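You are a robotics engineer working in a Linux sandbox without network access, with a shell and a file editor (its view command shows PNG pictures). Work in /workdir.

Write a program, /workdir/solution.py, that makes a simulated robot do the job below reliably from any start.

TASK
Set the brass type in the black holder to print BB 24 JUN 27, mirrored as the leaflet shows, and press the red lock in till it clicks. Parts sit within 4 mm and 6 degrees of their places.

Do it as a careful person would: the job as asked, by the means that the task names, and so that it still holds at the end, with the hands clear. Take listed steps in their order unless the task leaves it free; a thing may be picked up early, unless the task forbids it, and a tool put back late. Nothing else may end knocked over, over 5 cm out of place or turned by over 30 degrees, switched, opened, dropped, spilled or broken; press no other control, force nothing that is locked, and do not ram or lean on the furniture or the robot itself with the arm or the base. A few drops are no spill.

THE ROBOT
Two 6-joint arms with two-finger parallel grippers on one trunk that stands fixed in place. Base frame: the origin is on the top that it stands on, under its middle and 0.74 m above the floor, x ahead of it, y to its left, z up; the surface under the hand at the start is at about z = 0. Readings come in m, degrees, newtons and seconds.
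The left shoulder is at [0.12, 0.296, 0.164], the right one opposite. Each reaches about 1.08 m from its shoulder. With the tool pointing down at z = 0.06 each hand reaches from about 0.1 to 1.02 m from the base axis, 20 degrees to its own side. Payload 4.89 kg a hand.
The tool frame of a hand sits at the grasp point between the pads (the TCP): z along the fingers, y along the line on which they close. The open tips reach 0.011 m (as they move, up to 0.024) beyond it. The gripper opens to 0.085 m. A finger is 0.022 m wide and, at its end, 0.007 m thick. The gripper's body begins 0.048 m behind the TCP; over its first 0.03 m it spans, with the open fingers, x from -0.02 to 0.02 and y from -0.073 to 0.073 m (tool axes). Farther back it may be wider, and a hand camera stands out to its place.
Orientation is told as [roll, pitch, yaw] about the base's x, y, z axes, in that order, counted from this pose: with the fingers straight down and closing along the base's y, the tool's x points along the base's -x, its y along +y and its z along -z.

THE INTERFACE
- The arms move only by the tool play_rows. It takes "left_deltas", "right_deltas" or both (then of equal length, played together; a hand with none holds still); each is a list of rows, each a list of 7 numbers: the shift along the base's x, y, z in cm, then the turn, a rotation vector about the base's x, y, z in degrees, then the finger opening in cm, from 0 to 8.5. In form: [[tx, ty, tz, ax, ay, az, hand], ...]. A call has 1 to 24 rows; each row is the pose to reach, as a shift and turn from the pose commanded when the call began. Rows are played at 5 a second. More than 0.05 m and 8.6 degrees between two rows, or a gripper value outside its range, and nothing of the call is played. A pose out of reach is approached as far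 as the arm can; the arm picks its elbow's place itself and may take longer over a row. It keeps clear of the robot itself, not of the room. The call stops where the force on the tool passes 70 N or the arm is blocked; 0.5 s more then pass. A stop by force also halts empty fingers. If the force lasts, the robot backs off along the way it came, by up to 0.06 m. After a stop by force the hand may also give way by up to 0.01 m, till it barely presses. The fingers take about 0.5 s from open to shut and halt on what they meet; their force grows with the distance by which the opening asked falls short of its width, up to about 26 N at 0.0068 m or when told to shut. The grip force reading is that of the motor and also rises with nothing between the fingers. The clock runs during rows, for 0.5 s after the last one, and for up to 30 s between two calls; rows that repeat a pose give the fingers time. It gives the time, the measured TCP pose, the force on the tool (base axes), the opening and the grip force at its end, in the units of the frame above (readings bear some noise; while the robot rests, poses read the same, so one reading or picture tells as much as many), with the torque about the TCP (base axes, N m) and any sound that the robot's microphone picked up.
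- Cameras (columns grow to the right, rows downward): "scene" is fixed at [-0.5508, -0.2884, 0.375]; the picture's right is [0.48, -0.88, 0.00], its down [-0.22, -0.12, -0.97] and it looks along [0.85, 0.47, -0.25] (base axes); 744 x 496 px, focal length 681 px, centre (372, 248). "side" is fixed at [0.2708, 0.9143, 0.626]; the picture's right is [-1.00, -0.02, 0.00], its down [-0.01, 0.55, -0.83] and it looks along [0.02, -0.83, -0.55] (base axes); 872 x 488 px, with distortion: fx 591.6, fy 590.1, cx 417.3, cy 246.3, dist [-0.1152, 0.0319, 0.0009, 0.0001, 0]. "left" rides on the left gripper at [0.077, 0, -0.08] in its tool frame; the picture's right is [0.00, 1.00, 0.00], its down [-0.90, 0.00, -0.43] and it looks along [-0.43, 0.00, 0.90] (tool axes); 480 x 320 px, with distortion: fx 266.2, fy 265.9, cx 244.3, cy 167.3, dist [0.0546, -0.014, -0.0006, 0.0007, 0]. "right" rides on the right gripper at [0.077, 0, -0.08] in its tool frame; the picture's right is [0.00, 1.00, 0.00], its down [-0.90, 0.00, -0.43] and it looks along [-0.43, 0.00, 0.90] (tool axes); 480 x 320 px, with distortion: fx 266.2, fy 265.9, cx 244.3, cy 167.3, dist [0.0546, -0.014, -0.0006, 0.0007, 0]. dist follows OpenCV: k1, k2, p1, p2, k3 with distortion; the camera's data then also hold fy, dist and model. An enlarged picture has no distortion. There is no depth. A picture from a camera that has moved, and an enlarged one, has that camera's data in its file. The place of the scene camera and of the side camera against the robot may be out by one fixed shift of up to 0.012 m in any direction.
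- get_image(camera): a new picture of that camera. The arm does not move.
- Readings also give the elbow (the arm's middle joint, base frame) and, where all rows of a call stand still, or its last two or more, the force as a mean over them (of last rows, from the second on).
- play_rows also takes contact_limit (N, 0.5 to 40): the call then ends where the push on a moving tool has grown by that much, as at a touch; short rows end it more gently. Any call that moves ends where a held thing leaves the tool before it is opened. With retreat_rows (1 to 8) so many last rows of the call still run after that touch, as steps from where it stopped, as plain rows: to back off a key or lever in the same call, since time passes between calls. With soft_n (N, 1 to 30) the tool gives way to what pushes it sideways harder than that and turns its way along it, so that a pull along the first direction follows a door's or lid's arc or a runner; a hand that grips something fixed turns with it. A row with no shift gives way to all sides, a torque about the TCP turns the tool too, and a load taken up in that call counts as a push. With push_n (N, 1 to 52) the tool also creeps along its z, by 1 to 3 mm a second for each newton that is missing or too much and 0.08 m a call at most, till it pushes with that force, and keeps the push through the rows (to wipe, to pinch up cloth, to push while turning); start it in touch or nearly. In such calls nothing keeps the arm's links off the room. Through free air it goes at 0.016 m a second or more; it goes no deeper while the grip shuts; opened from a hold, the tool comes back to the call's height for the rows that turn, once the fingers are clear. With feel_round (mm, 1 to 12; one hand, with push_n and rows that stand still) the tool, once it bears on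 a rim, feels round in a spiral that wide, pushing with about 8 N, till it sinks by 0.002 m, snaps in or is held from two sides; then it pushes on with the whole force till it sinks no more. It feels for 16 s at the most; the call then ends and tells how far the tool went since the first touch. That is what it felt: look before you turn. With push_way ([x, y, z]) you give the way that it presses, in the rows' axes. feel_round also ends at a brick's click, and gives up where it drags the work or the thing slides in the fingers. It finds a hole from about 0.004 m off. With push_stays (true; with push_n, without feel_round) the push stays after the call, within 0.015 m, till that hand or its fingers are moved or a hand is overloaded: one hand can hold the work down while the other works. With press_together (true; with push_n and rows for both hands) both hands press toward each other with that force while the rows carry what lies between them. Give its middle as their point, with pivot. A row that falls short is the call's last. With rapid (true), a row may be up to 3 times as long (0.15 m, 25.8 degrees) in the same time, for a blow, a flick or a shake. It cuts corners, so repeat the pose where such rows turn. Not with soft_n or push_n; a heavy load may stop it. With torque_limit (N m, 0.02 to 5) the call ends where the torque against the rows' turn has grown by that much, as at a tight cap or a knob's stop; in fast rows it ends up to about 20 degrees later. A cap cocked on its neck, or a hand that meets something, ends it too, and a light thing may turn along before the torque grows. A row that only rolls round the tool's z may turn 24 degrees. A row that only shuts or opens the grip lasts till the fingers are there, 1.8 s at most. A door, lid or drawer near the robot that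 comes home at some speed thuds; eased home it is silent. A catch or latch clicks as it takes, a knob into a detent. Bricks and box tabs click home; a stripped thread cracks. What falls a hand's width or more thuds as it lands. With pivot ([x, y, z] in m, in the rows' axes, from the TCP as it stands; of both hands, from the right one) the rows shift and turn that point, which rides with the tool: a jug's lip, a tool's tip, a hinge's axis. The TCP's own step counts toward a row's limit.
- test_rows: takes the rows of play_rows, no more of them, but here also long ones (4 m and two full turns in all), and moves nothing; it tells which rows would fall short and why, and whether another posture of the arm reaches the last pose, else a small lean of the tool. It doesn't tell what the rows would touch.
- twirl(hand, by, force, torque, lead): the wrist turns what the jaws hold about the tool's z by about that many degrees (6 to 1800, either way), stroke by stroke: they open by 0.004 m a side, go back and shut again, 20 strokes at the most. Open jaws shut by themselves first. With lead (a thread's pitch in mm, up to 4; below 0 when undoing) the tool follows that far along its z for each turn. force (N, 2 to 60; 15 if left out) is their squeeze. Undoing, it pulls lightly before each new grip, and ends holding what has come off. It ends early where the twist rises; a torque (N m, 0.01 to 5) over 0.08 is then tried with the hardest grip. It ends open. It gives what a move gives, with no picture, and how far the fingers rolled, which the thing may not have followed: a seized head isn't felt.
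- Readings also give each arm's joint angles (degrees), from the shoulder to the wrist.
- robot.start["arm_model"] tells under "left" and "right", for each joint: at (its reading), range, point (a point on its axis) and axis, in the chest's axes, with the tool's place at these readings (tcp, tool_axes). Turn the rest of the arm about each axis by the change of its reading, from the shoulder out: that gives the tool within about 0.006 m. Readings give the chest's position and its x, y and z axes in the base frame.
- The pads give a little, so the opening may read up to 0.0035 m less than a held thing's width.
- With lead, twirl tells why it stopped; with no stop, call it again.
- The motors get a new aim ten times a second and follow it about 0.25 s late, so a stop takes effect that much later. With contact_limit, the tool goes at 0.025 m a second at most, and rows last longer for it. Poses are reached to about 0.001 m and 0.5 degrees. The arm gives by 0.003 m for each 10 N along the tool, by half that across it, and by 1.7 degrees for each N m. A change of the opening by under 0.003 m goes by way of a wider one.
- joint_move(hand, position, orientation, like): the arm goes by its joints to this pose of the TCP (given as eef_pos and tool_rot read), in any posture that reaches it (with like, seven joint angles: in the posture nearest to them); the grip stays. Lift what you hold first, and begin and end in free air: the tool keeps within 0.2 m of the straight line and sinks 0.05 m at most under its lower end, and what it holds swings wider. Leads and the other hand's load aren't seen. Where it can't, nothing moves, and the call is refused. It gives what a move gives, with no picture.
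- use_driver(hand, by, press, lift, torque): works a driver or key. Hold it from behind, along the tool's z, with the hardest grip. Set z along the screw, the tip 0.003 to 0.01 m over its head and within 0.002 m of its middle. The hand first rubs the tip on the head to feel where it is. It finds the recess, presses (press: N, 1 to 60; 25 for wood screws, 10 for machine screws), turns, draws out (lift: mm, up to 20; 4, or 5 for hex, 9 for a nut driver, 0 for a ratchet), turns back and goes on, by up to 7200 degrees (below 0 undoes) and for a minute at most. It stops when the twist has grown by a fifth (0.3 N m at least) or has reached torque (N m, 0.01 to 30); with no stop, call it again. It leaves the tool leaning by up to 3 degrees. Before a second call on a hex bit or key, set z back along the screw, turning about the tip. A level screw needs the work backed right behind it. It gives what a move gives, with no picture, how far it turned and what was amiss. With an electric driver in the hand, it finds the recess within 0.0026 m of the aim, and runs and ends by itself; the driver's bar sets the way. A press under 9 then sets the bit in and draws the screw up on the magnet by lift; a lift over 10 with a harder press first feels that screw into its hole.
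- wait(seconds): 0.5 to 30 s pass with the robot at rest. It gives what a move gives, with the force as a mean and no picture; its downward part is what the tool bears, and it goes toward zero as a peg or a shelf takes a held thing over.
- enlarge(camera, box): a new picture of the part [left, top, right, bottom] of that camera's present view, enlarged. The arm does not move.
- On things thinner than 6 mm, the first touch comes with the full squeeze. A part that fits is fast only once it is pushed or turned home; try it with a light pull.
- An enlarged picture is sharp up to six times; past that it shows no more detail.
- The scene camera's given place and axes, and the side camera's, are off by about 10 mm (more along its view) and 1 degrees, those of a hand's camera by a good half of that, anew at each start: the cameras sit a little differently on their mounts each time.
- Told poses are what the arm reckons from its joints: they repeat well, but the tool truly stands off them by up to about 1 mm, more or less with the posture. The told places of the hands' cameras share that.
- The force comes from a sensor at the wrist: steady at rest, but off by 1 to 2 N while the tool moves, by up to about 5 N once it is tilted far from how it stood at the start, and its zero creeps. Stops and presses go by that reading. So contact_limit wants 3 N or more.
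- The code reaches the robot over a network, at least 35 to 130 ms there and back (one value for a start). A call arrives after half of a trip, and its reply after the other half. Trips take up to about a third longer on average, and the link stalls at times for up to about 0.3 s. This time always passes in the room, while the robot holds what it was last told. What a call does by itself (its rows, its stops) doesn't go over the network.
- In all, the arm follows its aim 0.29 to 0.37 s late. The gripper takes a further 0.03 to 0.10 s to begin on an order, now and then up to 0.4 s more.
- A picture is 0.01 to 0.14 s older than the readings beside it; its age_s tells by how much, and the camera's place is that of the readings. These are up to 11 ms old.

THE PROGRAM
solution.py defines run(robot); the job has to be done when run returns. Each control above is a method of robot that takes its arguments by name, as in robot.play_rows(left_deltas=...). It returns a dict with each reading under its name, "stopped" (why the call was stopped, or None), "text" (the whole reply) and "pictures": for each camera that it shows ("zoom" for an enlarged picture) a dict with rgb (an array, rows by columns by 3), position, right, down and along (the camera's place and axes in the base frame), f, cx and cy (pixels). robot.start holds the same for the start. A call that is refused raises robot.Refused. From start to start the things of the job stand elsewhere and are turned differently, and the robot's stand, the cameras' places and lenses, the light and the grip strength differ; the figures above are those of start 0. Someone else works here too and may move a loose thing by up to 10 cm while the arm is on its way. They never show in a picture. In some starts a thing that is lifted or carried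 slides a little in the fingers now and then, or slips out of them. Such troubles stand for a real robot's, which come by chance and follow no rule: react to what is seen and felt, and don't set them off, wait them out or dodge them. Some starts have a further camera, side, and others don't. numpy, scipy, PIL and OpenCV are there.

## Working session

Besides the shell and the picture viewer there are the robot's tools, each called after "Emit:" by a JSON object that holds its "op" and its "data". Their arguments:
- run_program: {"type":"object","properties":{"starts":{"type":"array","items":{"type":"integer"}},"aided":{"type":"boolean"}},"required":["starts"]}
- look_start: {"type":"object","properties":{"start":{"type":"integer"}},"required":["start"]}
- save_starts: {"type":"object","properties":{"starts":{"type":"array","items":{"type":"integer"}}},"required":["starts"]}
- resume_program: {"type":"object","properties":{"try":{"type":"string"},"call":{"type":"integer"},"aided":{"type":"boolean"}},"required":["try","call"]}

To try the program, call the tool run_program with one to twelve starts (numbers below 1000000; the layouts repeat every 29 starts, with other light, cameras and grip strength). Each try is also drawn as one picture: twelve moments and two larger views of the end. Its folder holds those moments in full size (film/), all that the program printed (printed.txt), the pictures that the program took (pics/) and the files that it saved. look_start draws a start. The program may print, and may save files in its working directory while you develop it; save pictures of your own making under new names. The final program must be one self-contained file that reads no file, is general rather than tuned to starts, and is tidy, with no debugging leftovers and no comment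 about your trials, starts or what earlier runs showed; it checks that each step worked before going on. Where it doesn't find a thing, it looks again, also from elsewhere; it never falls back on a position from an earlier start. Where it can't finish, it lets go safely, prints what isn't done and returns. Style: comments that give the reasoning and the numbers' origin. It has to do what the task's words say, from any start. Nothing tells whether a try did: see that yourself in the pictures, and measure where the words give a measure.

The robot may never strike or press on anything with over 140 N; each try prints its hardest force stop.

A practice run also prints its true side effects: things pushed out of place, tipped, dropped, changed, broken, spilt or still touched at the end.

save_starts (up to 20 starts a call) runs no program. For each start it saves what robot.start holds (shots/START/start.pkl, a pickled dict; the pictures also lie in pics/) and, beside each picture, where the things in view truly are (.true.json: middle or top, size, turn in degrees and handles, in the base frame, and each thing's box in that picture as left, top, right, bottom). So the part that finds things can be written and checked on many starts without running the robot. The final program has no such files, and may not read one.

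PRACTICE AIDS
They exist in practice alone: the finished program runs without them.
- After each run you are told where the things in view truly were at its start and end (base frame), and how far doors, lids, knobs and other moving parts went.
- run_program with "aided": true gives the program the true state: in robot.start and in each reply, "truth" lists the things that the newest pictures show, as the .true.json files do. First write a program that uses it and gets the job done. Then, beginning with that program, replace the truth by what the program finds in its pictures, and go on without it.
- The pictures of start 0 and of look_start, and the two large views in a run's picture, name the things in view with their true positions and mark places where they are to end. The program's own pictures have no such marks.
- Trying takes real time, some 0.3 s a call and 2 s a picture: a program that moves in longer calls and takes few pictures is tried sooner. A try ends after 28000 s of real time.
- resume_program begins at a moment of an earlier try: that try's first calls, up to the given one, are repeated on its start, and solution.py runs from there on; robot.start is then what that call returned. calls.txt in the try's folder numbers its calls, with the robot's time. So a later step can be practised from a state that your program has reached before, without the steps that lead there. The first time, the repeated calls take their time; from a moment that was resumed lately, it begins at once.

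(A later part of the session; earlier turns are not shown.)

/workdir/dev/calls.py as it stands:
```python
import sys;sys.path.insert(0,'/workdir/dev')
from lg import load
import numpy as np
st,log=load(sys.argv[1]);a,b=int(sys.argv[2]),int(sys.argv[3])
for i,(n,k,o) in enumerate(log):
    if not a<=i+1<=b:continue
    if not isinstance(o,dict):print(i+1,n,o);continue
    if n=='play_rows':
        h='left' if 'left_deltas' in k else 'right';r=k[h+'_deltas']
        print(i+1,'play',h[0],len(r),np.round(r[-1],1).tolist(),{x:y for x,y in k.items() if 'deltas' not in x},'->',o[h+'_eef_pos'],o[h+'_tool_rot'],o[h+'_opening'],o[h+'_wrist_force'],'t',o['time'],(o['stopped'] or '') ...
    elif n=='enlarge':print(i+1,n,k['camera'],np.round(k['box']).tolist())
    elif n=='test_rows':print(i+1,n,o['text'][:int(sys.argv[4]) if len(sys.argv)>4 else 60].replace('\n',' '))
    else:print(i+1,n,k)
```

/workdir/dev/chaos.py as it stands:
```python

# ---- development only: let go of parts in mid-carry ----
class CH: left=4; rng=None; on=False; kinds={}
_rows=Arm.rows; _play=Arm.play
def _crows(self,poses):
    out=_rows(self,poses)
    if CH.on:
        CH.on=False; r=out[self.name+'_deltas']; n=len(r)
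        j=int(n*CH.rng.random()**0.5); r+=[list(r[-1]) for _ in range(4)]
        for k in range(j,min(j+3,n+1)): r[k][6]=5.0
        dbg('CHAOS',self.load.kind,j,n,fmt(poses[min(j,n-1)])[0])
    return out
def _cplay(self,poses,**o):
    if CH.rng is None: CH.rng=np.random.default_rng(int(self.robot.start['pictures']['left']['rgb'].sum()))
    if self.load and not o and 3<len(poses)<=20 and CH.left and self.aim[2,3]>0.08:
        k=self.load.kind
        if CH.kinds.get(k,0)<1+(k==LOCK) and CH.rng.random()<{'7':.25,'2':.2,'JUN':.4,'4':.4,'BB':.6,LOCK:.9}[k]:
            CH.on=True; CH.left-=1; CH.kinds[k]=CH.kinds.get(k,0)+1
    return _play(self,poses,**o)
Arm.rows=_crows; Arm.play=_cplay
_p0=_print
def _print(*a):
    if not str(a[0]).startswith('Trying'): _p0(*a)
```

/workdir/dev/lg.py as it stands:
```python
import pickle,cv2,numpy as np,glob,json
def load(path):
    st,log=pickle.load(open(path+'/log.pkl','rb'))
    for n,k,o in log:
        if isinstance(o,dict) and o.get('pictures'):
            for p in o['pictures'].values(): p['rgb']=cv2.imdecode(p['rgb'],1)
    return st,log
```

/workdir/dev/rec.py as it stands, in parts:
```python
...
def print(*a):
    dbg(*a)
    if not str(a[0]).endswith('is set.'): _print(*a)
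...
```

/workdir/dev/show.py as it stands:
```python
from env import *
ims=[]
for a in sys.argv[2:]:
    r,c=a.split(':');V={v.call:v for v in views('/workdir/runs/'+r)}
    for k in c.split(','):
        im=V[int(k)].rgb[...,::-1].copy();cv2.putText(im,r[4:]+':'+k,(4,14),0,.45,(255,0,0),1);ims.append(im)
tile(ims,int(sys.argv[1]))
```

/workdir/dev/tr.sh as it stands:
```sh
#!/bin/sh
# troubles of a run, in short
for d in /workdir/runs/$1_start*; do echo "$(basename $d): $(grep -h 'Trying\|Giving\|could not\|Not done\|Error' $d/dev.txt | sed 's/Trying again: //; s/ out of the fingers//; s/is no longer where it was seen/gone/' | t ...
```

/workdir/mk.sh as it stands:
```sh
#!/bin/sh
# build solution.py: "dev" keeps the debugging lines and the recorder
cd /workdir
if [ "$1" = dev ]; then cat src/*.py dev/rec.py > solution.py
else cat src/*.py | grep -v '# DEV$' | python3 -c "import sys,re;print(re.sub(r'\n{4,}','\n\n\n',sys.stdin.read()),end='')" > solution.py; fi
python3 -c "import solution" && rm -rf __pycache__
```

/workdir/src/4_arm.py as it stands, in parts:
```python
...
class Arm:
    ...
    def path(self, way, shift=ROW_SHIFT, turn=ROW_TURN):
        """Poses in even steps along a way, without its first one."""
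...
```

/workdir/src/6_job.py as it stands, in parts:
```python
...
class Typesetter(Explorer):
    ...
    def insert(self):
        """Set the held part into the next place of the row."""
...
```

View /tmp/a.png

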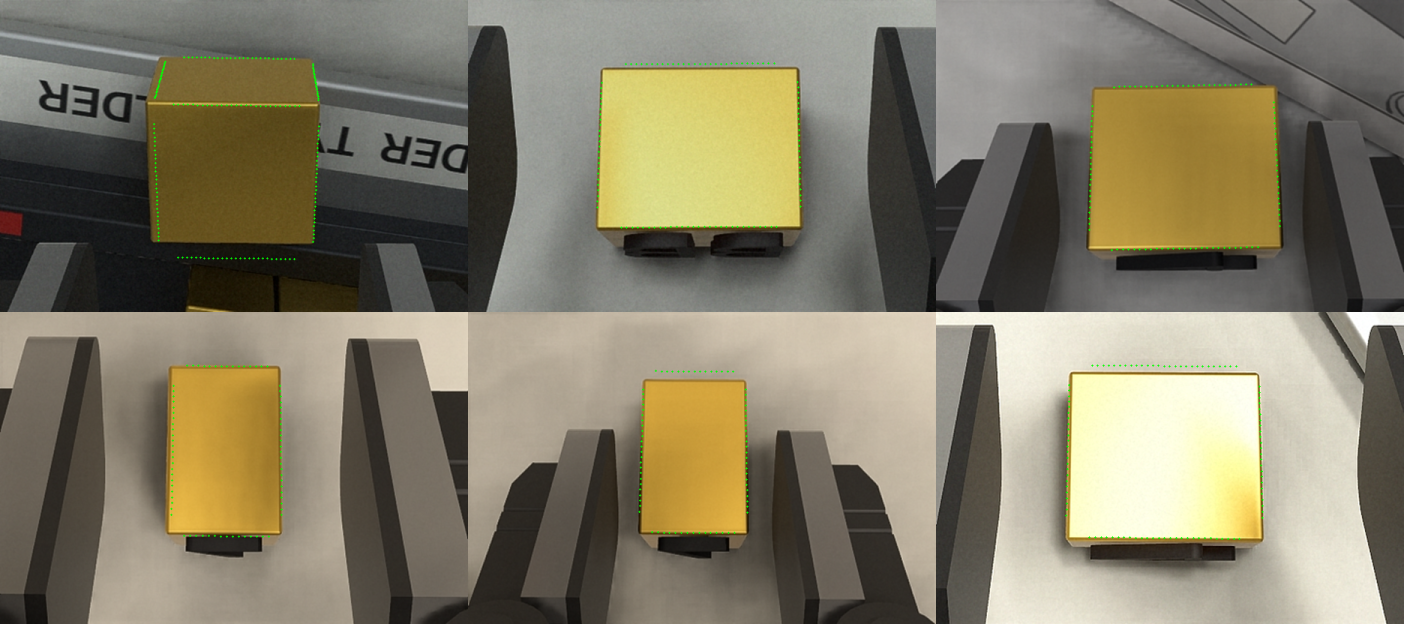

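```bash
cd /workdir; grep -A8 "CHAOS BB" runs/028_start36/dev.txt | cut -c1-130; sed -i "s/left=4/left=5/; s/{'7':.25,'2':.2,'JUN':.4,'4':.4,'BB':.6,LOCK:.9}/{'7':.1,'2':.3,'JUN':.4,'4':.6,'BB':.9,LOCK:.9}/; s/random()\*\*0.5/random()**0.25/" dev/chaos.py; ./mk.sh dev; cat dev/chaos.py >> solution.py
```

```text
[413] CHAOS BB 13 15 [243.66, -38.24, 95.0]
[414] Trying again: BB slipped out of the fingers.
[416] search ['BB']
[421]   found BB ([237.87, -77.24, 12.55], [-1.25, -0.27, 151.47])
[421]   unread []
[424]   refind 7 0.92 0.98 ([1.06, -0.29, 0.59], [-0.09, 0.28, 0.24])
[424]   at 7 ([1.06, -0.29, 0.59], [-0.09, 0.28, 0.24]) 387.4
[425]   refind 2 0.93 0.89 ([1.1, -0.65, 0.43], [-0.1, 0.06, 0.13])
[425]   at 2 ([1.1, -0.65, 0.43], [-0.1, 0.06, 0.13]) 387.4
```

Emit:
{"op": "run_program", "data": {"starts": [34,37,38,39,40,41,42,43,44,45]}}

```text
start 34: the program ran to its end; ended at 341 s after 286 calls; force stops 0; side effects: none; picture: runs/029_start34/film.png
truly, at the start (base frame, m): figure seven type slug middle [0.149, -0.048, 0.013], turned -86.0 degrees; figure two type slug middle [0.209, 0.01, 0.013], turned -175.0 degrees; june type slug middle [0.165, -0.182, 0.013], turned 135.0 degrees; figure four type slug middle [0.437, 0.077, 0.013], turned 153.0 degrees; figure two type slug middle [0.434, -0.029, 0.013], turned 80.0 degrees; best before type slug middle [0.445, -0.175, 0.013], turned 133.0 degrees; type lock middle [0.14, 0.072, 0.017], turned 63.0 degrees; leaflet middle [0.602, 0.068, 0.133], turned -97.0 degrees; january type slug middle [0.36, -0.265, 0.018], turned -87.0 degrees; figure three type slug middle [0.36, 0.32, 0.018], turned -92.0 degrees; word tray middle [0.325, -0.22, 0.006], turned -90.0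 degrees; figure tray middle [0.325, 0.32, 0.006], turned -90.0 degrees
truly, at the end (base frame, m): figure seven type slug middle [0.325, 0.123, 0.029], turned -90.0 degrees; figure two type slug middle [0.325, 0.106, 0.029], turned -90.0 degrees; june type slug middle [0.325, 0.076, 0.029], turned -90.0 degrees; figure four type slug middle [0.325, 0.046, 0.029], turned -90.0 degrees; figure two type slug middle [0.325, 0.029, 0.029], turned -90.0 degrees; best before type slug middle [0.327, 0.002, 0.034], turned -91.0 degrees; type lock middle [0.14, 0.072, 0.017], turned 63.0 degrees; figure three type slug middle [0.36, 0.32, 0.018], turned -92.0 degrees; figure tray middle [0.325, 0.32, 0.006], turned -90.0 degrees
Giving up: BB is out of reach.
Not done: still to be set are BB, lock.
calls 286 cpu 21.1 time 341.0

start 37: the program ran to its end; ended at 636 s after 719 calls; force stops 0; side effects: none; picture: runs/029_start37/film.png
truly, at the start (base frame, m): figure seven type slug middle [0.461, 0.352, 0.013], turned -26.0 degrees; figure two type slug middle [0.211, 0.035, 0.013], turned -126.0 degrees; june type slug middle [0.42, 0.085, 0.013], turned -156.0 degrees; figure four type slug middle [0.404, 0.153, 0.013], turned -105.0 degrees; figure two type slug middle [0.137, 0.241, 0.013], turned 128.0 degrees; best before type slug middle [0.17, -0.326, 0.013], turned 73.0 degrees; type lock middle [0.138, -0.122, 0.017], turned -11.0 degrees; leaflet middle [0.607, 0.168, 0.133], turned -96.0 degrees; july type slug middle [0.29, -0.125, 0.018], turned -88.0 degrees; january type slug middle [0.36, -0.215, 0.018], turned -87.0 degrees; word tray middle [0.325, -0.17, 0.006], turned -90.0 degrees; figure three type slug middle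 [0.36, 0.37, 0.018], turned -92.0 degrees; figure five type slug middle [0.29, 0.435, 0.018], turned -88.0 degrees; figure tray middle [0.325, 0.37, 0.006], turned -90.0 degrees
truly, at the end (base frame, m): figure seven type slug middle [0.325, 0.172, 0.029], turned -90.0 degrees; figure two type slug middle [0.325, 0.156, 0.029], turned -90.0 degrees; june type slug middle [0.325, 0.126, 0.029], turned -90.0 degrees; figure four type slug middle [0.325, 0.096, 0.029], turned -90.0 degrees; figure two type slug middle [0.325, 0.079, 0.029], turned -90.0 degrees; best before type slug middle [0.325, 0.055, 0.029], turned -90.0 degrees; type lock middle [0.325, 0.029, 0.033], turned -90.0 degrees; figure three type slug middle [0.36, 0.37, 0.018], turned -92.0 degrees; figure tray middle [0.325, 0.37, 0.006], turned -90.0 degrees
The holder prints BB 24 JUN 27 and the lock has clicked.
calls 719 cpu 38.1 time 636.0

start 38: the program ran to its end; ended at 684 s after 565 calls; force stops 0; side effects: none; picture: runs/029_start38/film.png
truly, at the start (base frame, m): figure seven type slug middle [0.43, 0.213, 0.013], turned 103.0 degrees; figure two type slug middle [0.269, 0.368, 0.018], turned -131.0 degrees; june type slug middle [0.039, -0.136, 0.013], turned 45.0 degrees; figure four type slug middle [0.064, 0.108, 0.013], turned -171.0 degrees; figure two type slug middle [0.164, 0.083, 0.013], turned 108.0 degrees; best before type slug middle [0.433, -0.121, 0.013], turned -40.0 degrees; type lock middle [0.132, -0.064, 0.017], turned 107.0 degrees; leaflet middle [0.595, 0.017, 0.133], turned -89.0 degrees; january type slug middle [0.31, -0.315, 0.018], turned -87.0 degrees; word tray middle [0.275, -0.27, 0.006], turned -90.0 degrees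; july type slug middle [0.24, -0.225, 0.018], turned -88.0 degrees; figure three type slug middle [0.267, 0.316, 0.018], turned -92.0 degrees
truly, at the end (base frame, m): figure seven type slug middle [0.275, 0.073, 0.029], turned -90.0 degrees; figure two type slug middle [0.275, -0.02, 0.029], turned -90.0 degrees; june type slug middle [0.275, 0.026, 0.029], turned -90.0 degrees; figure four type slug middle [0.275, -0.004, 0.029], turned -90.0 degrees; figure two type slug middle [0.275, 0.056, 0.029], turned -90.0 degrees; best before type slug middle [0.275, -0.044, 0.029], turned -90.0 degrees; type lock middle [0.275, -0.071, 0.033], turned -90.0 degrees; january type slug middle [0.31, -0.315, 0.018], turned -87.0 degrees; figure five type slug middle [0.197, 0.381, 0.018], turned -88.0 degrees; figure three type slug middle [0.267, 0.316, 0.018], turned -92.0 degrees
The holder prints BB 24 JUN 27 and the lock has clicked.
calls 565 cpu 31.9 time 684.5

start 39: the program ran to its end; ended at 1122 s after 1061 calls; force stops 0; side effects: none; picture: runs/029_start39/film.png
truly, at the start (base frame, m): figure seven type slug middle [0.219, -0.09, 0.013], turned 159.0 degrees; figure two type slug middle [0.197, 0.108, 0.013], turned 98.0 degrees; june type slug middle [0.449, -0.325, 0.013], turned 43.0 degrees; figure four type slug middle [0.296, 0.149, 0.018], turned -34.0 degrees; figure two type slug middle [0.313, 0.35, 0.013], turned 90.0 degrees; best before type slug middle [0.21, -0.267, 0.013], turned 46.0 degrees; type lock middle [0.142, -0.179, 0.017], turned 20.0 degrees; leaflet middle [0.623, -0.165, 0.133], turned -98.0 degrees; january type slug middle [0.36, -0.415, 0.018], turned -87.0 degrees; figure three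 type slug middle [0.388, 0.16, 0.018], turned -96.0 degrees; word tray middle [0.325, -0.37, 0.006], turned -90.0 degrees; figure tray middle [0.354, 0.163, 0.006], turned -94.0 degrees; july type slug middle [0.29, -0.325, 0.018], turned -88.0 degrees; figure five type slug middle [0.323, 0.23, 0.018], turned -92.0 degrees
truly, at the end (base frame, m): figure seven type slug middle [0.325, -0.027, 0.029], turned -90.0 degrees; figure two type slug middle [0.325, -0.044, 0.029], turned -90.0 degrees; june type slug middle [0.325, -0.074, 0.029], turned -90.0 degrees; figure four type slug middle [0.325, -0.104, 0.029], turned -90.0 degrees; figure two type slug middle [0.325, -0.121, 0.029], turned -90.0 degrees; best before type slug middle [0.325, -0.144, 0.029], turned -90.0 degrees; type lock middle [0.325, -0.171, 0.033], turned 90.0 degrees; january type slug middle [0.36, -0.415, 0.018], turned -87.0 degrees; word tray middle [0.325, -0.37, 0.006], turned -90.0 degrees; july type slug middle [0.29, -0.325, 0.018], turned -88.0 degrees
The holder prints BB 24 JUN 27 and the lock has clicked.
calls 1061 cpu 62.4 time 1122.5

start 40: the program ran to its end; ended at 544 s after 422 calls; force stops 0; side effects: none; picture: runs/029_start40/film.png
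truly, at the start (base frame, m): figure seven type slug middle [0.241, 0.09, 0.013], turned -92.0 degrees; figure two type slug middle [0.223, 0.221, 0.013], turned 102.0 degrees; june type slug middle [0.18, -0.17, 0.013], turned 175.0 degrees; figure four type slug middle [0.452, 0.238, 0.013], turned 45.0 degrees; figure two type slug middle [0.138, 0.178, 0.013], turned 7.0 degrees; best before type slug middle [0.384, -0.003, 0.013], turned -78.0 degrees; type lock middle [0.095, 0.071, 0.017], turned -173.0 degrees; leaflet middle [0.603, 0.174, 0.133], turned -94.0 degrees; figure three type slug middle [0.36, 0.37, 0.018], turned -92.0 degrees; january type slug middle [0.36, -0.215, 0.018], turned -87.0 degrees; word tray middle [0.325, -0.17, 0.006], turned -90.0 degrees; july type slug middle [0.29, -0.125, 0.018], turned -88.0 degrees; figure tray middle [0.325, 0.37, 0.006], turned -90.0 degrees; figure five type slug middle [0.29, 0.435, 0.018], turned -88.0 degrees
truly, at the end (base frame, m): figure seven type slug middle [0.325, 0.172, 0.029], turned -90.0 degrees; figure two type slug middle [0.325, 0.156, 0.029], turned -90.0 degrees; june type slug middle [0.325, 0.126, 0.029], turned -90.0 degrees; figure four type slug middle [0.325, 0.096, 0.029], turned -90.0 degrees; figure two type slug middle [0.325, 0.079, 0.029], turned -90.0 degrees; best before type slug middle [0.325, 0.056, 0.029], turned -90.0 degrees; type lock middle [0.325, 0.029, 0.033], turned -90.0 degrees; figure five type slug middle [0.29, 0.435, 0.018], turned -88.0 degrees; figure three type slug middle [0.36, 0.37, 0.018], turned -92.0 degrees; figure tray middle [0.325, 0.37, 0.006], turned -90.0 degrees
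The holder prints BB 24 JUN 27 and the lock has clicked.
calls 422 cpu 27.5 time 543.6

start 41: the program ran to its end; ended at 484 s after 422 calls; force stops 0; side effects: none; picture: runs/029_start41/film.png
truly, at the start (base frame, m): figure seven type slug middle [0.17, -0.11, 0.013], turned 129.0 degrees; figure two type slug middle [0.242, 0.243, 0.018], turned 45.0 degrees; june type slug middle [0.083, -0.217, 0.013], turned 151.0 degrees; figure four type slug middle [0.3, 0.151, 0.018], turned -79.0 degrees; figure two type slug middle [0.449, 0.118, 0.013], turned -176.0 degrees; best before type slug middle [0.453, -0.107, 0.013], turned -23.0 degrees; type lock middle [0.451, -0.015, 0.017], turned -62.0 degrees; leaflet middle [0.613, 0.058, 0.133], turned -98.0 degrees; figure three type slug middle [0.319, 0.244, 0.018], turned -113.0 degrees; january type slug middle [0.36, -0.315, 0.018], turned -87.0 degrees; figure tray middle [0.286, 0.257, 0.006], turned -111.0 degrees; word tray middle [0.325, -0.27, 0.006], turned -90.0 degrees; figure five type slug middle [0.276, 0.33, 0.018], turned -109.0 degrees
truly, at the end (base frame, m): figure seven type slug middle [0.325, 0.073, 0.029], turned -90.0 degrees; figure two type slug middle [0.325, -0.021, 0.029], turned -90.0 degrees; june type slug middle [0.325, 0.026, 0.029], turned -90.0 degrees; figure four type slug middle [0.325, -0.004, 0.029], turned -90.0 degrees; figure two type slug middle [0.325, 0.056, 0.029], turned -90.0 degrees; best before type slug middle [0.325, -0.044, 0.029], turned -90.0 degrees; type lock middle [0.325, -0.071, 0.033], turned 90.0 degrees; january type slug middle [0.36, -0.315, 0.018], turned -87.0 degrees; figure five type slug middle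 [0.276, 0.33, 0.018], turned -109.0 degrees
The holder prints BB 24 JUN 27 and the lock has clicked.
calls 422 cpu 26.0 time 484.4

start 42: the program ran to its end; ended at 305 s after 274 calls; force stops 0; side effects: none; picture: runs/029_start42/film.png
truly, at the start (base frame, m): figure seven type slug middle [0.131, 0.119, 0.013], turned -14.0 degrees; figure two type slug middle [0.434, 0.071, 0.013], turned -160.0 degrees; june type slug middle [0.44, -0.049, 0.013], turned -81.0 degrees; figure four type slug middle [0.131, 0.034, 0.013], turned -152.0 degrees; figure two type slug middle [0.383, -0.067, 0.013], turned 8.0 degrees; best before type slug middle [0.198, -0.068, 0.013], turned -141.0 degrees; type lock middle [0.435, 0.001, 0.017], turned 88.0 degrees; leaflet middle [0.584, -0.075, 0.133], turned -93.0 degrees; figure three type slug middle [0.36, 0.27, 0.018], turned -92.0 degrees; figure tray middle [0.325, 0.27, 0.006], turned -90.0 degrees; january type slug middle [0.36, -0.315, 0.018], turned -87.0 degrees; figure five type slug middle [0.29, 0.335, 0.018], turned -88.0 degrees; word tray middle [0.325, -0.27, 0.006], turned -90.0 degrees; july type slug middle [0.29, -0.225, 0.018], turned -88.0 degrees
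truly, at the end (base frame, m): figure seven type slug middle [0.325, 0.073, 0.029], turned -90.0 degrees; figure two type slug middle [0.325, 0.056, 0.029], turned -90.0 degrees; june type slug middle [0.325, 0.026, 0.029], turned -90.0 degrees; figure four type slug middle [0.325, -0.004, 0.029], turned -90.0 degrees; figure two type slug middle [0.325, -0.021, 0.029], turned -90.0 degrees; best before type slug middle [0.325, -0.044, 0.029], turned -90.0 degrees; type lock middle [0.325, -0.071, 0.033], turned -90.0 degrees; figure five type slug middle [0.29, 0.335, 0.018], turned -88.0 degrees; january type slug middle [0.36, -0.315, 0.018], turned -87.0 degrees; figure three type slug middle [0.36, 0.27, 0.018], turned -92.0 degrees
The holder prints BB 24 JUN 27 and the lock has clicked.
calls 274 cpu 19.1 time 304.6

start 43: the program ran to its end; ended at 608 s after 515 calls; force stops 0; side effects: none; picture: runs/029_start43/film.png
truly, at the start (base frame, m): figure seven type slug middle [0.436, 0.099, 0.013], turned 167.0 degrees; figure two type slug middle [0.437, 0.155, 0.013], turned -127.0 degrees; june type slug middle [0.202, -0.01, 0.013], turned 179.0 degrees; figure four type slug middle [0.444, 0.386, 0.013], turned -164.0 degrees; figure two type slug middle [0.254, 0.169, 0.018], turned 87.0 degrees; best before type slug middle [0.167, -0.127, 0.013], turned -159.0 degrees; type lock middle [0.417, -0.034, 0.017], turned 33.0 degrees; leaflet middle [0.595, -0.057, 0.133], turned -86.0 degrees; january type slug middle [0.36, -0.315, 0.018], turned -87.0 degrees; july type slug middle [0.29, -0.225, 0.018], turned -88.0 degrees; word tray middle [0.325, -0.27, 0.006], turned -90.0 degrees; figure three type slug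 middle [0.31, 0.261, 0.018], turned -77.0 degrees
truly, at the end (base frame, m): figure seven type slug middle [0.325, 0.073, 0.029], turned -90.0 degrees; figure two type slug middle [0.325, -0.02, 0.029], turned -90.0 degrees; june type slug middle [0.325, 0.026, 0.029], turned -90.0 degrees; figure four type slug middle [0.325, -0.004, 0.029], turned -90.0 degrees; figure two type slug middle [0.325, 0.056, 0.029], turned -90.0 degrees; best before type slug middle [0.325, -0.044, 0.029], turned -90.0 degrees; type lock middle [0.325, -0.071, 0.033], turned 90.0 degrees; january type slug middle [0.36, -0.315, 0.018], turned -87.0 degrees
The holder prints BB 24 JUN 27 and the lock has clicked.
calls 515 cpu 31.3 time 607.5

start 44: the program ran to its end; ended at 418 s after 421 calls; force stops 0; side effects: none; picture: runs/029_start44/film.png
truly, at the start (base frame, m): figure seven type slug middle [0.252, 0.03, 0.013], turned -84.0 degrees; figure two type slug middle [0.424, 0.041, 0.013], turned 109.0 degrees; june type slug middle [0.241, -0.071, 0.013], turned 74.0 degrees; figure four type slug middle [0.429, 0.116, 0.013], turned 95.0 degrees; figure two type slug middle [0.457, 0.268, 0.013], turned 78.0 degrees; best before type slug middle [0.472, -0.166, 0.013], turned 79.0 degrees; type lock middle [0.204, -0.235, 0.017], turned 158.0 degrees; leaflet middle [0.619, -0.042, 0.133], turned -85.0 degrees; january type slug middle [0.36, -0.315, 0.018], turned -87.0 degrees; figure three type slug middle [0.36, 0.27, 0.018], turned -92.0 degrees; word tray middle [0.325, -0.27, 0.006], turned -90.0 degrees; july type slug middle [0.29, -0.225, 0.018], turned -88.0 degrees; figure tray middle [0.325, 0.27, 0.006], turned -90.0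 degrees; figure five type slug middle [0.29, 0.335, 0.018], turned -88.0 degrees
truly, at the end (base frame, m): figure seven type slug middle [0.325, 0.073, 0.029], turned -90.0 degrees; figure two type slug middle [0.325, 0.056, 0.029], turned -90.0 degrees; june type slug middle [0.325, 0.026, 0.029], turned -90.0 degrees; figure four type slug middle [0.325, -0.004, 0.029], turned -90.0 degrees; figure two type slug middle [0.325, -0.021, 0.029], turned -90.0 degrees; best before type slug middle [0.325, -0.044, 0.029], turned -90.0 degrees; type lock middle [0.325, -0.071, 0.033], turned -90.0 degrees; figure five type slug middle [0.29, 0.335, 0.018], turned -88.0 degrees; january type slug middle [0.36, -0.315, 0.018], turned -87.0 degrees; figure three type slug middle [0.36, 0.27, 0.018], turned -92.0 degrees
The holder prints BB 24 JUN 27 and the lock has clicked.
calls 421 cpu 23.9 time 418.3

start 45: the program ran to its end; ended at 690 s after 748 calls; force stops 0; side effects: none; picture: runs/029_start45/film.png
truly, at the start (base frame, m): figure seven type slug middle [0.154, 0.031, 0.013], turned 104.0 degrees; figure two type slug middle [0.129, 0.12, 0.013], turned -66.0 degrees; june type slug middle [0.24, -0.041, 0.013], turned 142.0 degrees; figure four type slug middle [0.147, 0.3, 0.013], turned -93.0 degrees; figure two type slug middle [0.449, 0.08, 0.013], turned 27.0 degrees; best before type slug middle [0.436, -0.307, 0.013], turned -173.0 degrees; type lock middle [0.463, -0.005, 0.017], turned 10.0 degrees; leaflet middle [0.613, -0.05, 0.133], turned -94.0 degrees; figure three type slug middle [0.36, 0.27, 0.018], turned -92.0 degrees; january type slug middle [0.36, -0.315, 0.018], turned -87.0 degrees; figure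 tray middle [0.325, 0.27, 0.006], turned -90.0 degrees; word tray middle [0.325, -0.27, 0.006], turned -90.0 degrees; figure five type slug middle [0.29, 0.335, 0.018], turned -88.0 degrees
truly, at the end (base frame, m): figure seven type slug middle [0.325, 0.073, 0.029], turned -90.0 degrees; figure two type slug middle [0.325, -0.021, 0.029], turned -90.0 degrees; june type slug middle [0.325, 0.026, 0.029], turned -90.0 degrees; figure four type slug middle [0.325, -0.004, 0.029], turned -90.0 degrees; figure two type slug middle [0.325, 0.056, 0.029], turned -90.0 degrees; best before type slug middle [0.325, -0.044, 0.029], turned -90.0 degrees; type lock middle [0.325, -0.071, 0.033], turned 90.0 degrees; figure five type slug middle [0.29, 0.335, 0.018], turned -88.0 degrees; january type slug middle [0.362, -0.311, 0.018], turned -89.0 degrees; figure three type slug middle [0.36, 0.27, 0.018], turned -92.0 degrees
The holder prints BB 24 JUN 27 and the lock has clicked.
calls 748 cpu 40.1 time 690.1
```

```bash
cd /workdir; dev/tr.sh 029
```

```text
029_start34: [139] JUN slipped. [243] BB slipped. [283] Giving up: BB is out of reach. [286] Not done: still to be set are BB, lock. 
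029_start37: [227] 2 slipped. [466] BB slipped. [526] lock slipped. [610] lock slipped. 
029_start38: [179] 4 slipped. [353] 2 slipped. [438] BB slipped. 
029_start39: [142] JUN slipped. [179] JUN gone. [225] JUN is not seen in the fingers as it was taken. [228] JUN slipped. [344] 2 slipped. [367] 2 slipped. [404] the left arm stopped short (None). [439] the left arm stopped short (None). [577] 2 is not seen in the fingers as it was taken. [589] 2 gone. [669] BB slipped. [723] lock slipped. [779] lock slipped. [838] lock slipped. [887] lock slipped. [930] lock gone. 
029_start40: [137] JUN slipped. [191] 4 slipped. [266] 2 slipped. [310] BB slipped. 
029_start41: [194] JUN slipped. [276] 4 slipped. [346] BB slipped. 
029_start42: [198] BB slipped. 
029_start43: [160] 4 slipped. [281] BB slipped. [348] lock slipped. [395] lock slipped. [467] lock slipped. 
029_start44: [203] BB slipped. [295] lock slipped. [320] lock slipped. 
029_start45: [98] 7 slipped. [164] 7 slipped. [259] JUN slipped. [282] JUN slipped. [510] BB slipped. [564] lock slipped. [589] lock slipped. [656] lock gone. [702] lock slipped. 
```

```bash
cd /workdir; grep -v "  at \|refind\|evidence\|unread" runs/029_start45/dev.txt | sed -n '/pick BB/,$p' | cut -c1-125 | head -50; grep -h "found JAN" runs/029_start45/dev.txt runs/028_start36/dev.txt; grep -v "  at \|refind\|evidence\|unread" runs/028_start36/dev.txt | sed -n '/pick BB/,/CHAOS BB/p' | cut -c1-125; grep -B4 "stopped short" runs/029_start39/dev.txt | cut -c1-130
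```

```text
[500] pick BB right 0 0 0.028 3
[505]   beside ([-0.59, 0.85, 0.36], [-0.16, 0.13, 0.07]) z 0.3
[509] CHAOS BB 12 13 [324.85, -43.66, 95.0]
[510] Trying again: BB slipped out of the fingers.
[512] search ['BB']
[517]   found BB ([338.04, -73.32, 40.95], [0.02, -0.08, -99.32])
[526] pick BB right 0 0 0.028 3
[531]   beside ([0.18, -0.44, -0.28], [0.0, -0.04, -0.09]) z 27.0
[537]   holder 0.98 ([-0.09, 0.12, 0.3], [-0.0, -0.02, -0.02]) held ([-0.12, 0.08, 24.55], [-0.03, -0.29, 179.99])
[540]   down ([2.33, -0.25, 0.13], [-0.31, 0.04, 0.26]) [ 0.5 -0.7 -2.1] True
[541]   slid ([0.53, -0.01, 0.03], [-0.21, 0.04, 0.26]) [-0.3 -2.5 -0.2] False
[554] pick lock right 0 0 0.028 3
[559]   beside ([0.5, 0.18, -0.92], [0.09, -0.36, 0.12]) z -0.6
[564] Trying again: lock slipped out of the fingers.
[566] search ['lock']
[571]   lock 0.62 0.85
[571]   found lock ([401.0, -36.6, 17.95], [-0.24, 0.26, 45.91])
[580] pick lock right 0 0 0.028 3
[585]   beside ([0.43, -0.72, -0.33], [0.23, -0.5, 0.24]) z -0.7
[588] CHAOS lock 16 18 [329.42, -71.27, 95.0]
[589] Trying again: lock slipped out of the fingers.
[591] search ['lock']
[596]   lock 1.56 0.29
[618]   fallen lock 7 [0.69, 0.69, 1.17, 1.26, 1.48]
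[618]   fallen lock 7 [0.5, 0.5, 0.5, 0.5, 0.71]
[618]   fallen lock ([366.87, -131.04, 10.26], [107.74, 33.22, -107.74]) [-0.83 -0.56  0.  ]
[627] pick lock right 2 0 0.03400000000000001 3
[632]   beside ([-0.07, 0.04, -3.77], [0.35, 0.34, 0.03]) z -0.5
[636] aside ([400.0, -20.0, 10.0], [-127.28, 0.0, 127.28]) 3
[639]   stands ([0.18, 0.5, 0.37], [0.1, 0.2, 0.1]) [ 0.3 -0.8  0.5]
[651] pick lock right 1 45 0.028 3
[656] Trying again: lock is no longer where it was seen.
[657] search ['lock']
[662]   lock 1.95 0.32
[684]   fallen lock 7 [0.58, 0.58, 1.21, 1.52, 1.66]
[684]   fallen lock 7 [0.29, 0.29, 0.29, 0.29, 0.6]
[684]   fallen lock ([400.31, -19.86, 10.13], [-127.25, 0.07, 127.25]) [-1.  0.  0.]
[693] pick lock right 1 45 0.028 3
[698]   beside ([0.44, 0.08, 0.07], [0.16, -0.06, 0.07]) z -0.0
[701] aside ([400.0, -20.0, 17.0], [-0.0, -0.0, -150.0]) 3
[701] CHAOS lock 11 12 [415.39, -11.11, 95.0]
[702] Trying again: lock slipped out of the fingers.
[704] search ['lock']
[709]   lock 0.77 0.91
[709]   found lock ([410.68, -13.7, 17.75], [-0.14, 0.07, 27.72])
[718] pick lock right 0 0 0.028 3
[723]   beside ([0.16, -0.46, 0.1], [0.26, -0.06, 0.03]) z -0.5
[729]   holder 0.97 ([0.25, -0.06, -0.2], [0.01, 0.0, 0.01]) held ([1.01, -0.46, 29.07], [-0.29, 1.09, -0.01])
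[732] ['heard: snap']
[732]   down ([0.6, -0.26, -0.78], [-0.02, 0.29, 0.03]) [-2.1 -3.4  3.2] False
[42]   found JAN ([360.46, -316.23, 16.89], [0.1, 0.26, -87.07])
[41]   found JAN ([386.14, -328.65, 15.78], [-0.42, -0.15, -66.57])
[403] pick BB right 1 15 0.03 3
[408]   beside ([0.35, 0.93, -1.48], [-0.1, -0.04, -0.39]) z -0.7
[413] aside ([240.0, -20.0, 13.0], [0.0, 0.0, 150.0]) 3
[413] CHAOS BB 13 15 [243.66, -38.24, 95.0]
[430] pick BB right 0 0 0.028 3
[435]   beside ([0.08, 0.58, -0.98], [0.04, -0.34, -0.19]) z -0.3
[442]   holder 0.98 ([-0.22, -0.21, -0.0], [0.01, -0.01, -0.07]) held ([-0.78, 0.31, 24.36], [0.22, 0.23, -179.9])
[445]   down ([1.75, 0.07, -0.07], [0.24, 0.05, -0.16]) [ 0.  -0.3 -1.9] True
[446]   slid ([0.25, -0.33, -0.27], [0.24, 0.05, -0.16]) [ 0.3 -1.2 -0.2] False
[459] pick lock right 0 0 0.028 3
[464]   beside ([0.44, 0.39, -0.44], [0.01, -0.38, -0.27]) z -1.0
[467] CHAOS lock 14 19 [347.12, -44.99, 95.0]
[468] Trying again: lock slipped out of the fingers.
[470] search ['lock']
[475]   lock 2.64 0.42
[497]   fallen lock 7 [0.29, 1.17, 1.47, 1.54, 1.84]
[497]   fallen lock 7 [0.3, 0.3, 0.53, 0.53]
[497]   fallen lock ([413.79, 6.43, 10.27], [-0.12, 90.0, 0.12]) [1. 0. 0.]
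[506] pick lock right 2 0 0.028 3
[511]   beside ([0.24, -0.15, 0.14], [-0.0, -0.75, -0.09]) z -0.8
[514] aside ([400.0, 0.0, 10.0], [23.51, 87.75, -23.51]) 3
[517]   stands ([-0.17, 0.53, 0.46], [0.2, 0.1, 0.2]) [ 0.1 -0.3  0.6]
[529] pick lock right 1 45 0.028 3
[534]   beside ([0.17, 0.28, -0.79], [-0.22, -0.75, 0.13]) z -0.4
[537] aside ([400.0, 0.0, 17.0], [0.0, 0.0, 0.0]) 3
[537] CHAOS lock 11 12 [381.38, 0.0, 95.0]
[538] Trying again: lock slipped out of the fingers.
[540] search ['lock']
[545]   lock 1.7 0.63
[564]   fallen lock 6 [0.29, 0.29, 1.22, 1.23, 1.4]
[564]   fallen lock 6 [0.3, 0.3, 0.31, 0.31, 0.57]
[564]   fallen lock ([428.66, 4.36, 10.18], [-123.45, -7.99, -123.45]) [0.99 0.13 0.  ]
[573] pick lock right 2 0 0.028 3
[578]   beside ([0.1, 0.23, 0.12], [0.11, -0.44, -0.02]) z -0.8
[581] aside ([400.0, 0.0, 10.0], [110.4, -29.58, 110.4]) 3
[584]   stands ([0.22, 0.16, 0.68], [-0.1, 0.1, 0.0]) [-0.3 -1.   0.7]
[596] pick lock right 1 45 0.028 3
[601]   beside ([0.73, 0.69, -0.19], [0.19, -0.56, -0.23]) z -0.3
[605] aside ([400.0, 0.0, 17.0], [0.0, 0.0, 180.0]) 3
[608]   stands ([0.35, -0.2, 0.33], [0.2, -0.0, -0.0]) [-1.9 -2.5  0. ]
[620] pick lock right 0 0 0.028 3
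[625]   beside ([-0.01, 0.26, -0.02], [0.15, 0.46, 0.06]) z -0.5
[631]   holder 0.98 ([-0.04, -0.24, 0.1], [-0.0, -0.01, -0.05]) held ([-4.1, 0.33, 28.17], [-0.98, 0.99, 179.8])
[634] ['heard: snap']
[634]   down ([-0.09, 0.18, -0.51], [-0.23, 0.23, 0.11]) [ 0.1 -0.9  2.3] False
[650] The holder prints BB 24 JUN 27 and the lock has clicked.
[364]   beside ([-1.08, 0.01, -0.96], [-0.1, -0.06, -0.65]) z 0.1
[367] Trying again: 2 slipped out of the fingers.
[369] search ['2']
[374]   unread [(False, [250.0, 352.0])]
[404] Trying again: the left arm stopped short (None).
[405] search ['2']
[409]   unread [(False, [250.0, 349.0])]
[439] Trying again: the left arm stopped short (None).
```

```bash
cd /workdir; python3 dev/calls.py runs/029_start39 398 405 100 | cut -c1-260; python3 - <<'E'
import sys;sys.path.insert(0,'/workdir/dev')
from lg import load
st,log=load('runs/029_start39');print(log[402][2]['text'][:900])
E
echo; python3 dev/calls.py runs/028_start36 401 413 40| grep play | cut -c1-200;echo; python3 dev/calls.py runs/029_start45 498 509 40| grep play | cut -c1-200; cd dev; python3 show.py 4 028_start36:405,408 029_start45:502,505
```

```text
398 test_rows left hand would fall short: row 5, 6 (row 5: the arm can't take that pose from this posture; short b
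399 test_rows left hand would fall short: row 2, 3, 4, 5, 6 (row 2: the arm would meet the robot's body; short by 
400 test_rows every row is in reach
401 play l 20 [5.0, -48.3, 0.3, 0.0, -0.0, 46.9, 8.5] {} -> [0.3249, -0.0994, 0.0951] [-0.2, -14.9, -81.0] 0.0847 [-1.1, -0.2, 0.6] t 472.3  
402 play l 20 [-2.7, 11.5, -0.0, 0.0, -0.0, 133.0, 8.5] {} -> [0.2979, 0.0153, 0.0953] [-0.3, -14.8, 52.1] 0.0847 [0.3, -0.1, -0.4] t 477.0  
403 play l 9 [-7.2, 30.5, -0.3, 0.0, 0.0, -0.0, 8.5] {} -> [0.2253, 0.3204, 0.0945] [-0.2, -14.9, 52.0] 0.0847 [-0.1, 0.8, 0.3] t 479.5  
404 play l 1 [-0.0, -0.0, -0.2, 0.2, 0.1, -0.1, 8.5] {} -> [0.2253, 0.3204, 0.0945] [-0.1, -15.0, 52.0] 0.0847 [-0.4, 0.8, 0.3] t 480.5  
405 play l 1 [0.0, 0.0, 0.1, -0.0, 0.0, 0.0, 8.5] {} -> [0.2253, 0.3206, 0.095] [-0.2, -15.0, 52.1] 0.0847 [-0.7, 0.5, 0.2] t 481.4  
time: 479.5
left_eef_pos: [0.2253, 0.3204, 0.0945]
left_tool_rot: [-0.2, -14.9, 52.0]
left_wrist_force: [-0.1, 0.8, 0.3]
left_ft_torque: [-0.12, -0.01, 0.0]
left_opening: 0.0847
left_gripper_force: 0.0
left_joint angles: [6.0, -51.6, 0.0, 158.5, 115.1, 102.5, 57.1]
left_elbow: [-0.2719, 0.4481, 0.428]
right_eef_pos: [0.3801, -0.56, 0.3596]
right_tool_rot: [0.3, -0.2, 0.0]
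right_wrist_force: [0.1, -0.8, 0.7]
right_ft_torque: [0.1, 0.06, -0.02]
right_opening: 0.0363
right_gripper_force: 0.1
right_joint angles: [-46.4, -23.1, 0.0, 106.2, 83.1, 89.7, -46.4]
right_elbow: [-0.0499, -0.294, 0.5549]
left joints allow a turn about the tool's z of: [10.0, -110.0]
chest position: [-0.0001, 0.0001, 0.1641]
chest axes: [[1.0, 0.0001, 0.0], [-0.0001, 1.0, 0.0], [0.0, 0.0, 1.0]]

404 play r 10 [-13.2, 20.9, -26.5, -7.7, 13.6, 61.5, 3.9] {} -> [0.247, -0.3509, 0.095] [0.6, 15.3, 61.8] 0.0388 [0.8, 0.3, -0.8] t 362.6  
406 play r 1 [-0.0, -0.0, 0.0, -0.2, 0.0, -0.1, 3.9] {} -> [0.2471, -0.3508, 0.095] [0.6, 15.2, 62.3] 0.0388 [0.8, -0.1, -0.6] t 363.6  
407 play r 15 [0.0, -0.0, -5.9, -0.0, -0.0, -0.0, 3.9] {'contact_limit': 4.0} -> [0.2471, -0.3508, 0.0371] [0.5, 15.2, 62.2] 0.0388 [-1.0, 0.2, 3.1] t 367.4  
409 play r 1 [0.0, -0.0, -0.0, -0.1, -0.0, -0.0, 3.9] {'contact_limit': 4.0} -> [0.2473, -0.3507, 0.037] [0.3, 15.2, 61.7] 0.0388 [-0.9, 0.3, 2.8] t 368.5  
410 play r 4 [0.0, 0.0, 0.0, -0.0, 0.0, -0.0, 0.0] {} -> [0.2477, -0.3505, 0.0376] [0.0, 15.1, 61.7] 0.0301 [-0.5, 1.0, 5.8] t 370.2  
411 play r 3 [0.0, 0.0, 5.7, -0.0, 0.0, 0.0, 0.0] {} -> [0.2469, -0.3507, 0.0928] [0.3, 15.1, 61.7] 0.0301 [0.5, 0.1, -2.9] t 371.6  
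412 play r 1 [0.1, 0.0, 0.2, -0.1, -0.3, 0.1, 0.0] {} -> [0.2483, -0.3505, 0.0947] [0.0, 15.5, 61.7] 0.0301 [1.3, 0.0, -2.8] t 372.5  

499 play l 18 [5.5, 58.6, 26.5, 0.6, 0.1, 90.4, 3.6] {} -> [0.3797, 0.5602, 0.3598] [-0.3, 0.0, -0.1] 0.0365 [0.3, 0.1, -0.3] t 422.6  
501 play r 10 [5.5, 25.2, -26.5, -0.1, -0.1, 7.2, 3.7] {} -> [0.4354, -0.3075, 0.0949] [0.0, -0.1, 7.3] 0.0368 [0.1, -0.9, 0.1] t 425.4  
503 play r 1 [0.1, -0.0, 0.0, 0.1, -0.2, 0.1, 3.7] {} -> [0.4364, -0.3076, 0.0947] [0.1, -0.2, 7.3] 0.0368 [0.3, -1.0, 0.0] t 426.5  
504 play r 15 [-0.0, -0.0, -5.7, -0.0, -0.0, 0.0, 3.7] {'contact_limit': 4.0} -> [0.4363, -0.3073, 0.0372] [0.1, -0.2, 7.3] 0.0368 [-0.1, -1.1, -0.2] t 430.2  
506 play r 1 [-0.0, -0.0, -0.0, -0.1, -0.1, 0.0, 3.7] {'contact_limit': 4.0} -> [0.4362, -0.3081, 0.0373] [0.1, -0.2, 7.3] 0.0368 [0.3, -0.7, -0.2] t 431.3  
507 play r 4 [0.0, 0.0, 0.0, 0.0, -0.0, -0.0, 0.0] {} -> [0.4362, -0.3081, 0.0373] [0.1, -0.2, 7.3] 0.028 [0.0, -0.8, 0.1] t 433.0  
508 play r 3 [0.0, 0.0, 5.7, -0.0, 0.0, 0.0, 0.0] {} -> [0.4357, -0.308, 0.0948] [0.1, -0.2, 7.3] 0.028 [-0.2, -1.1, -2.3] t 434.3  
```

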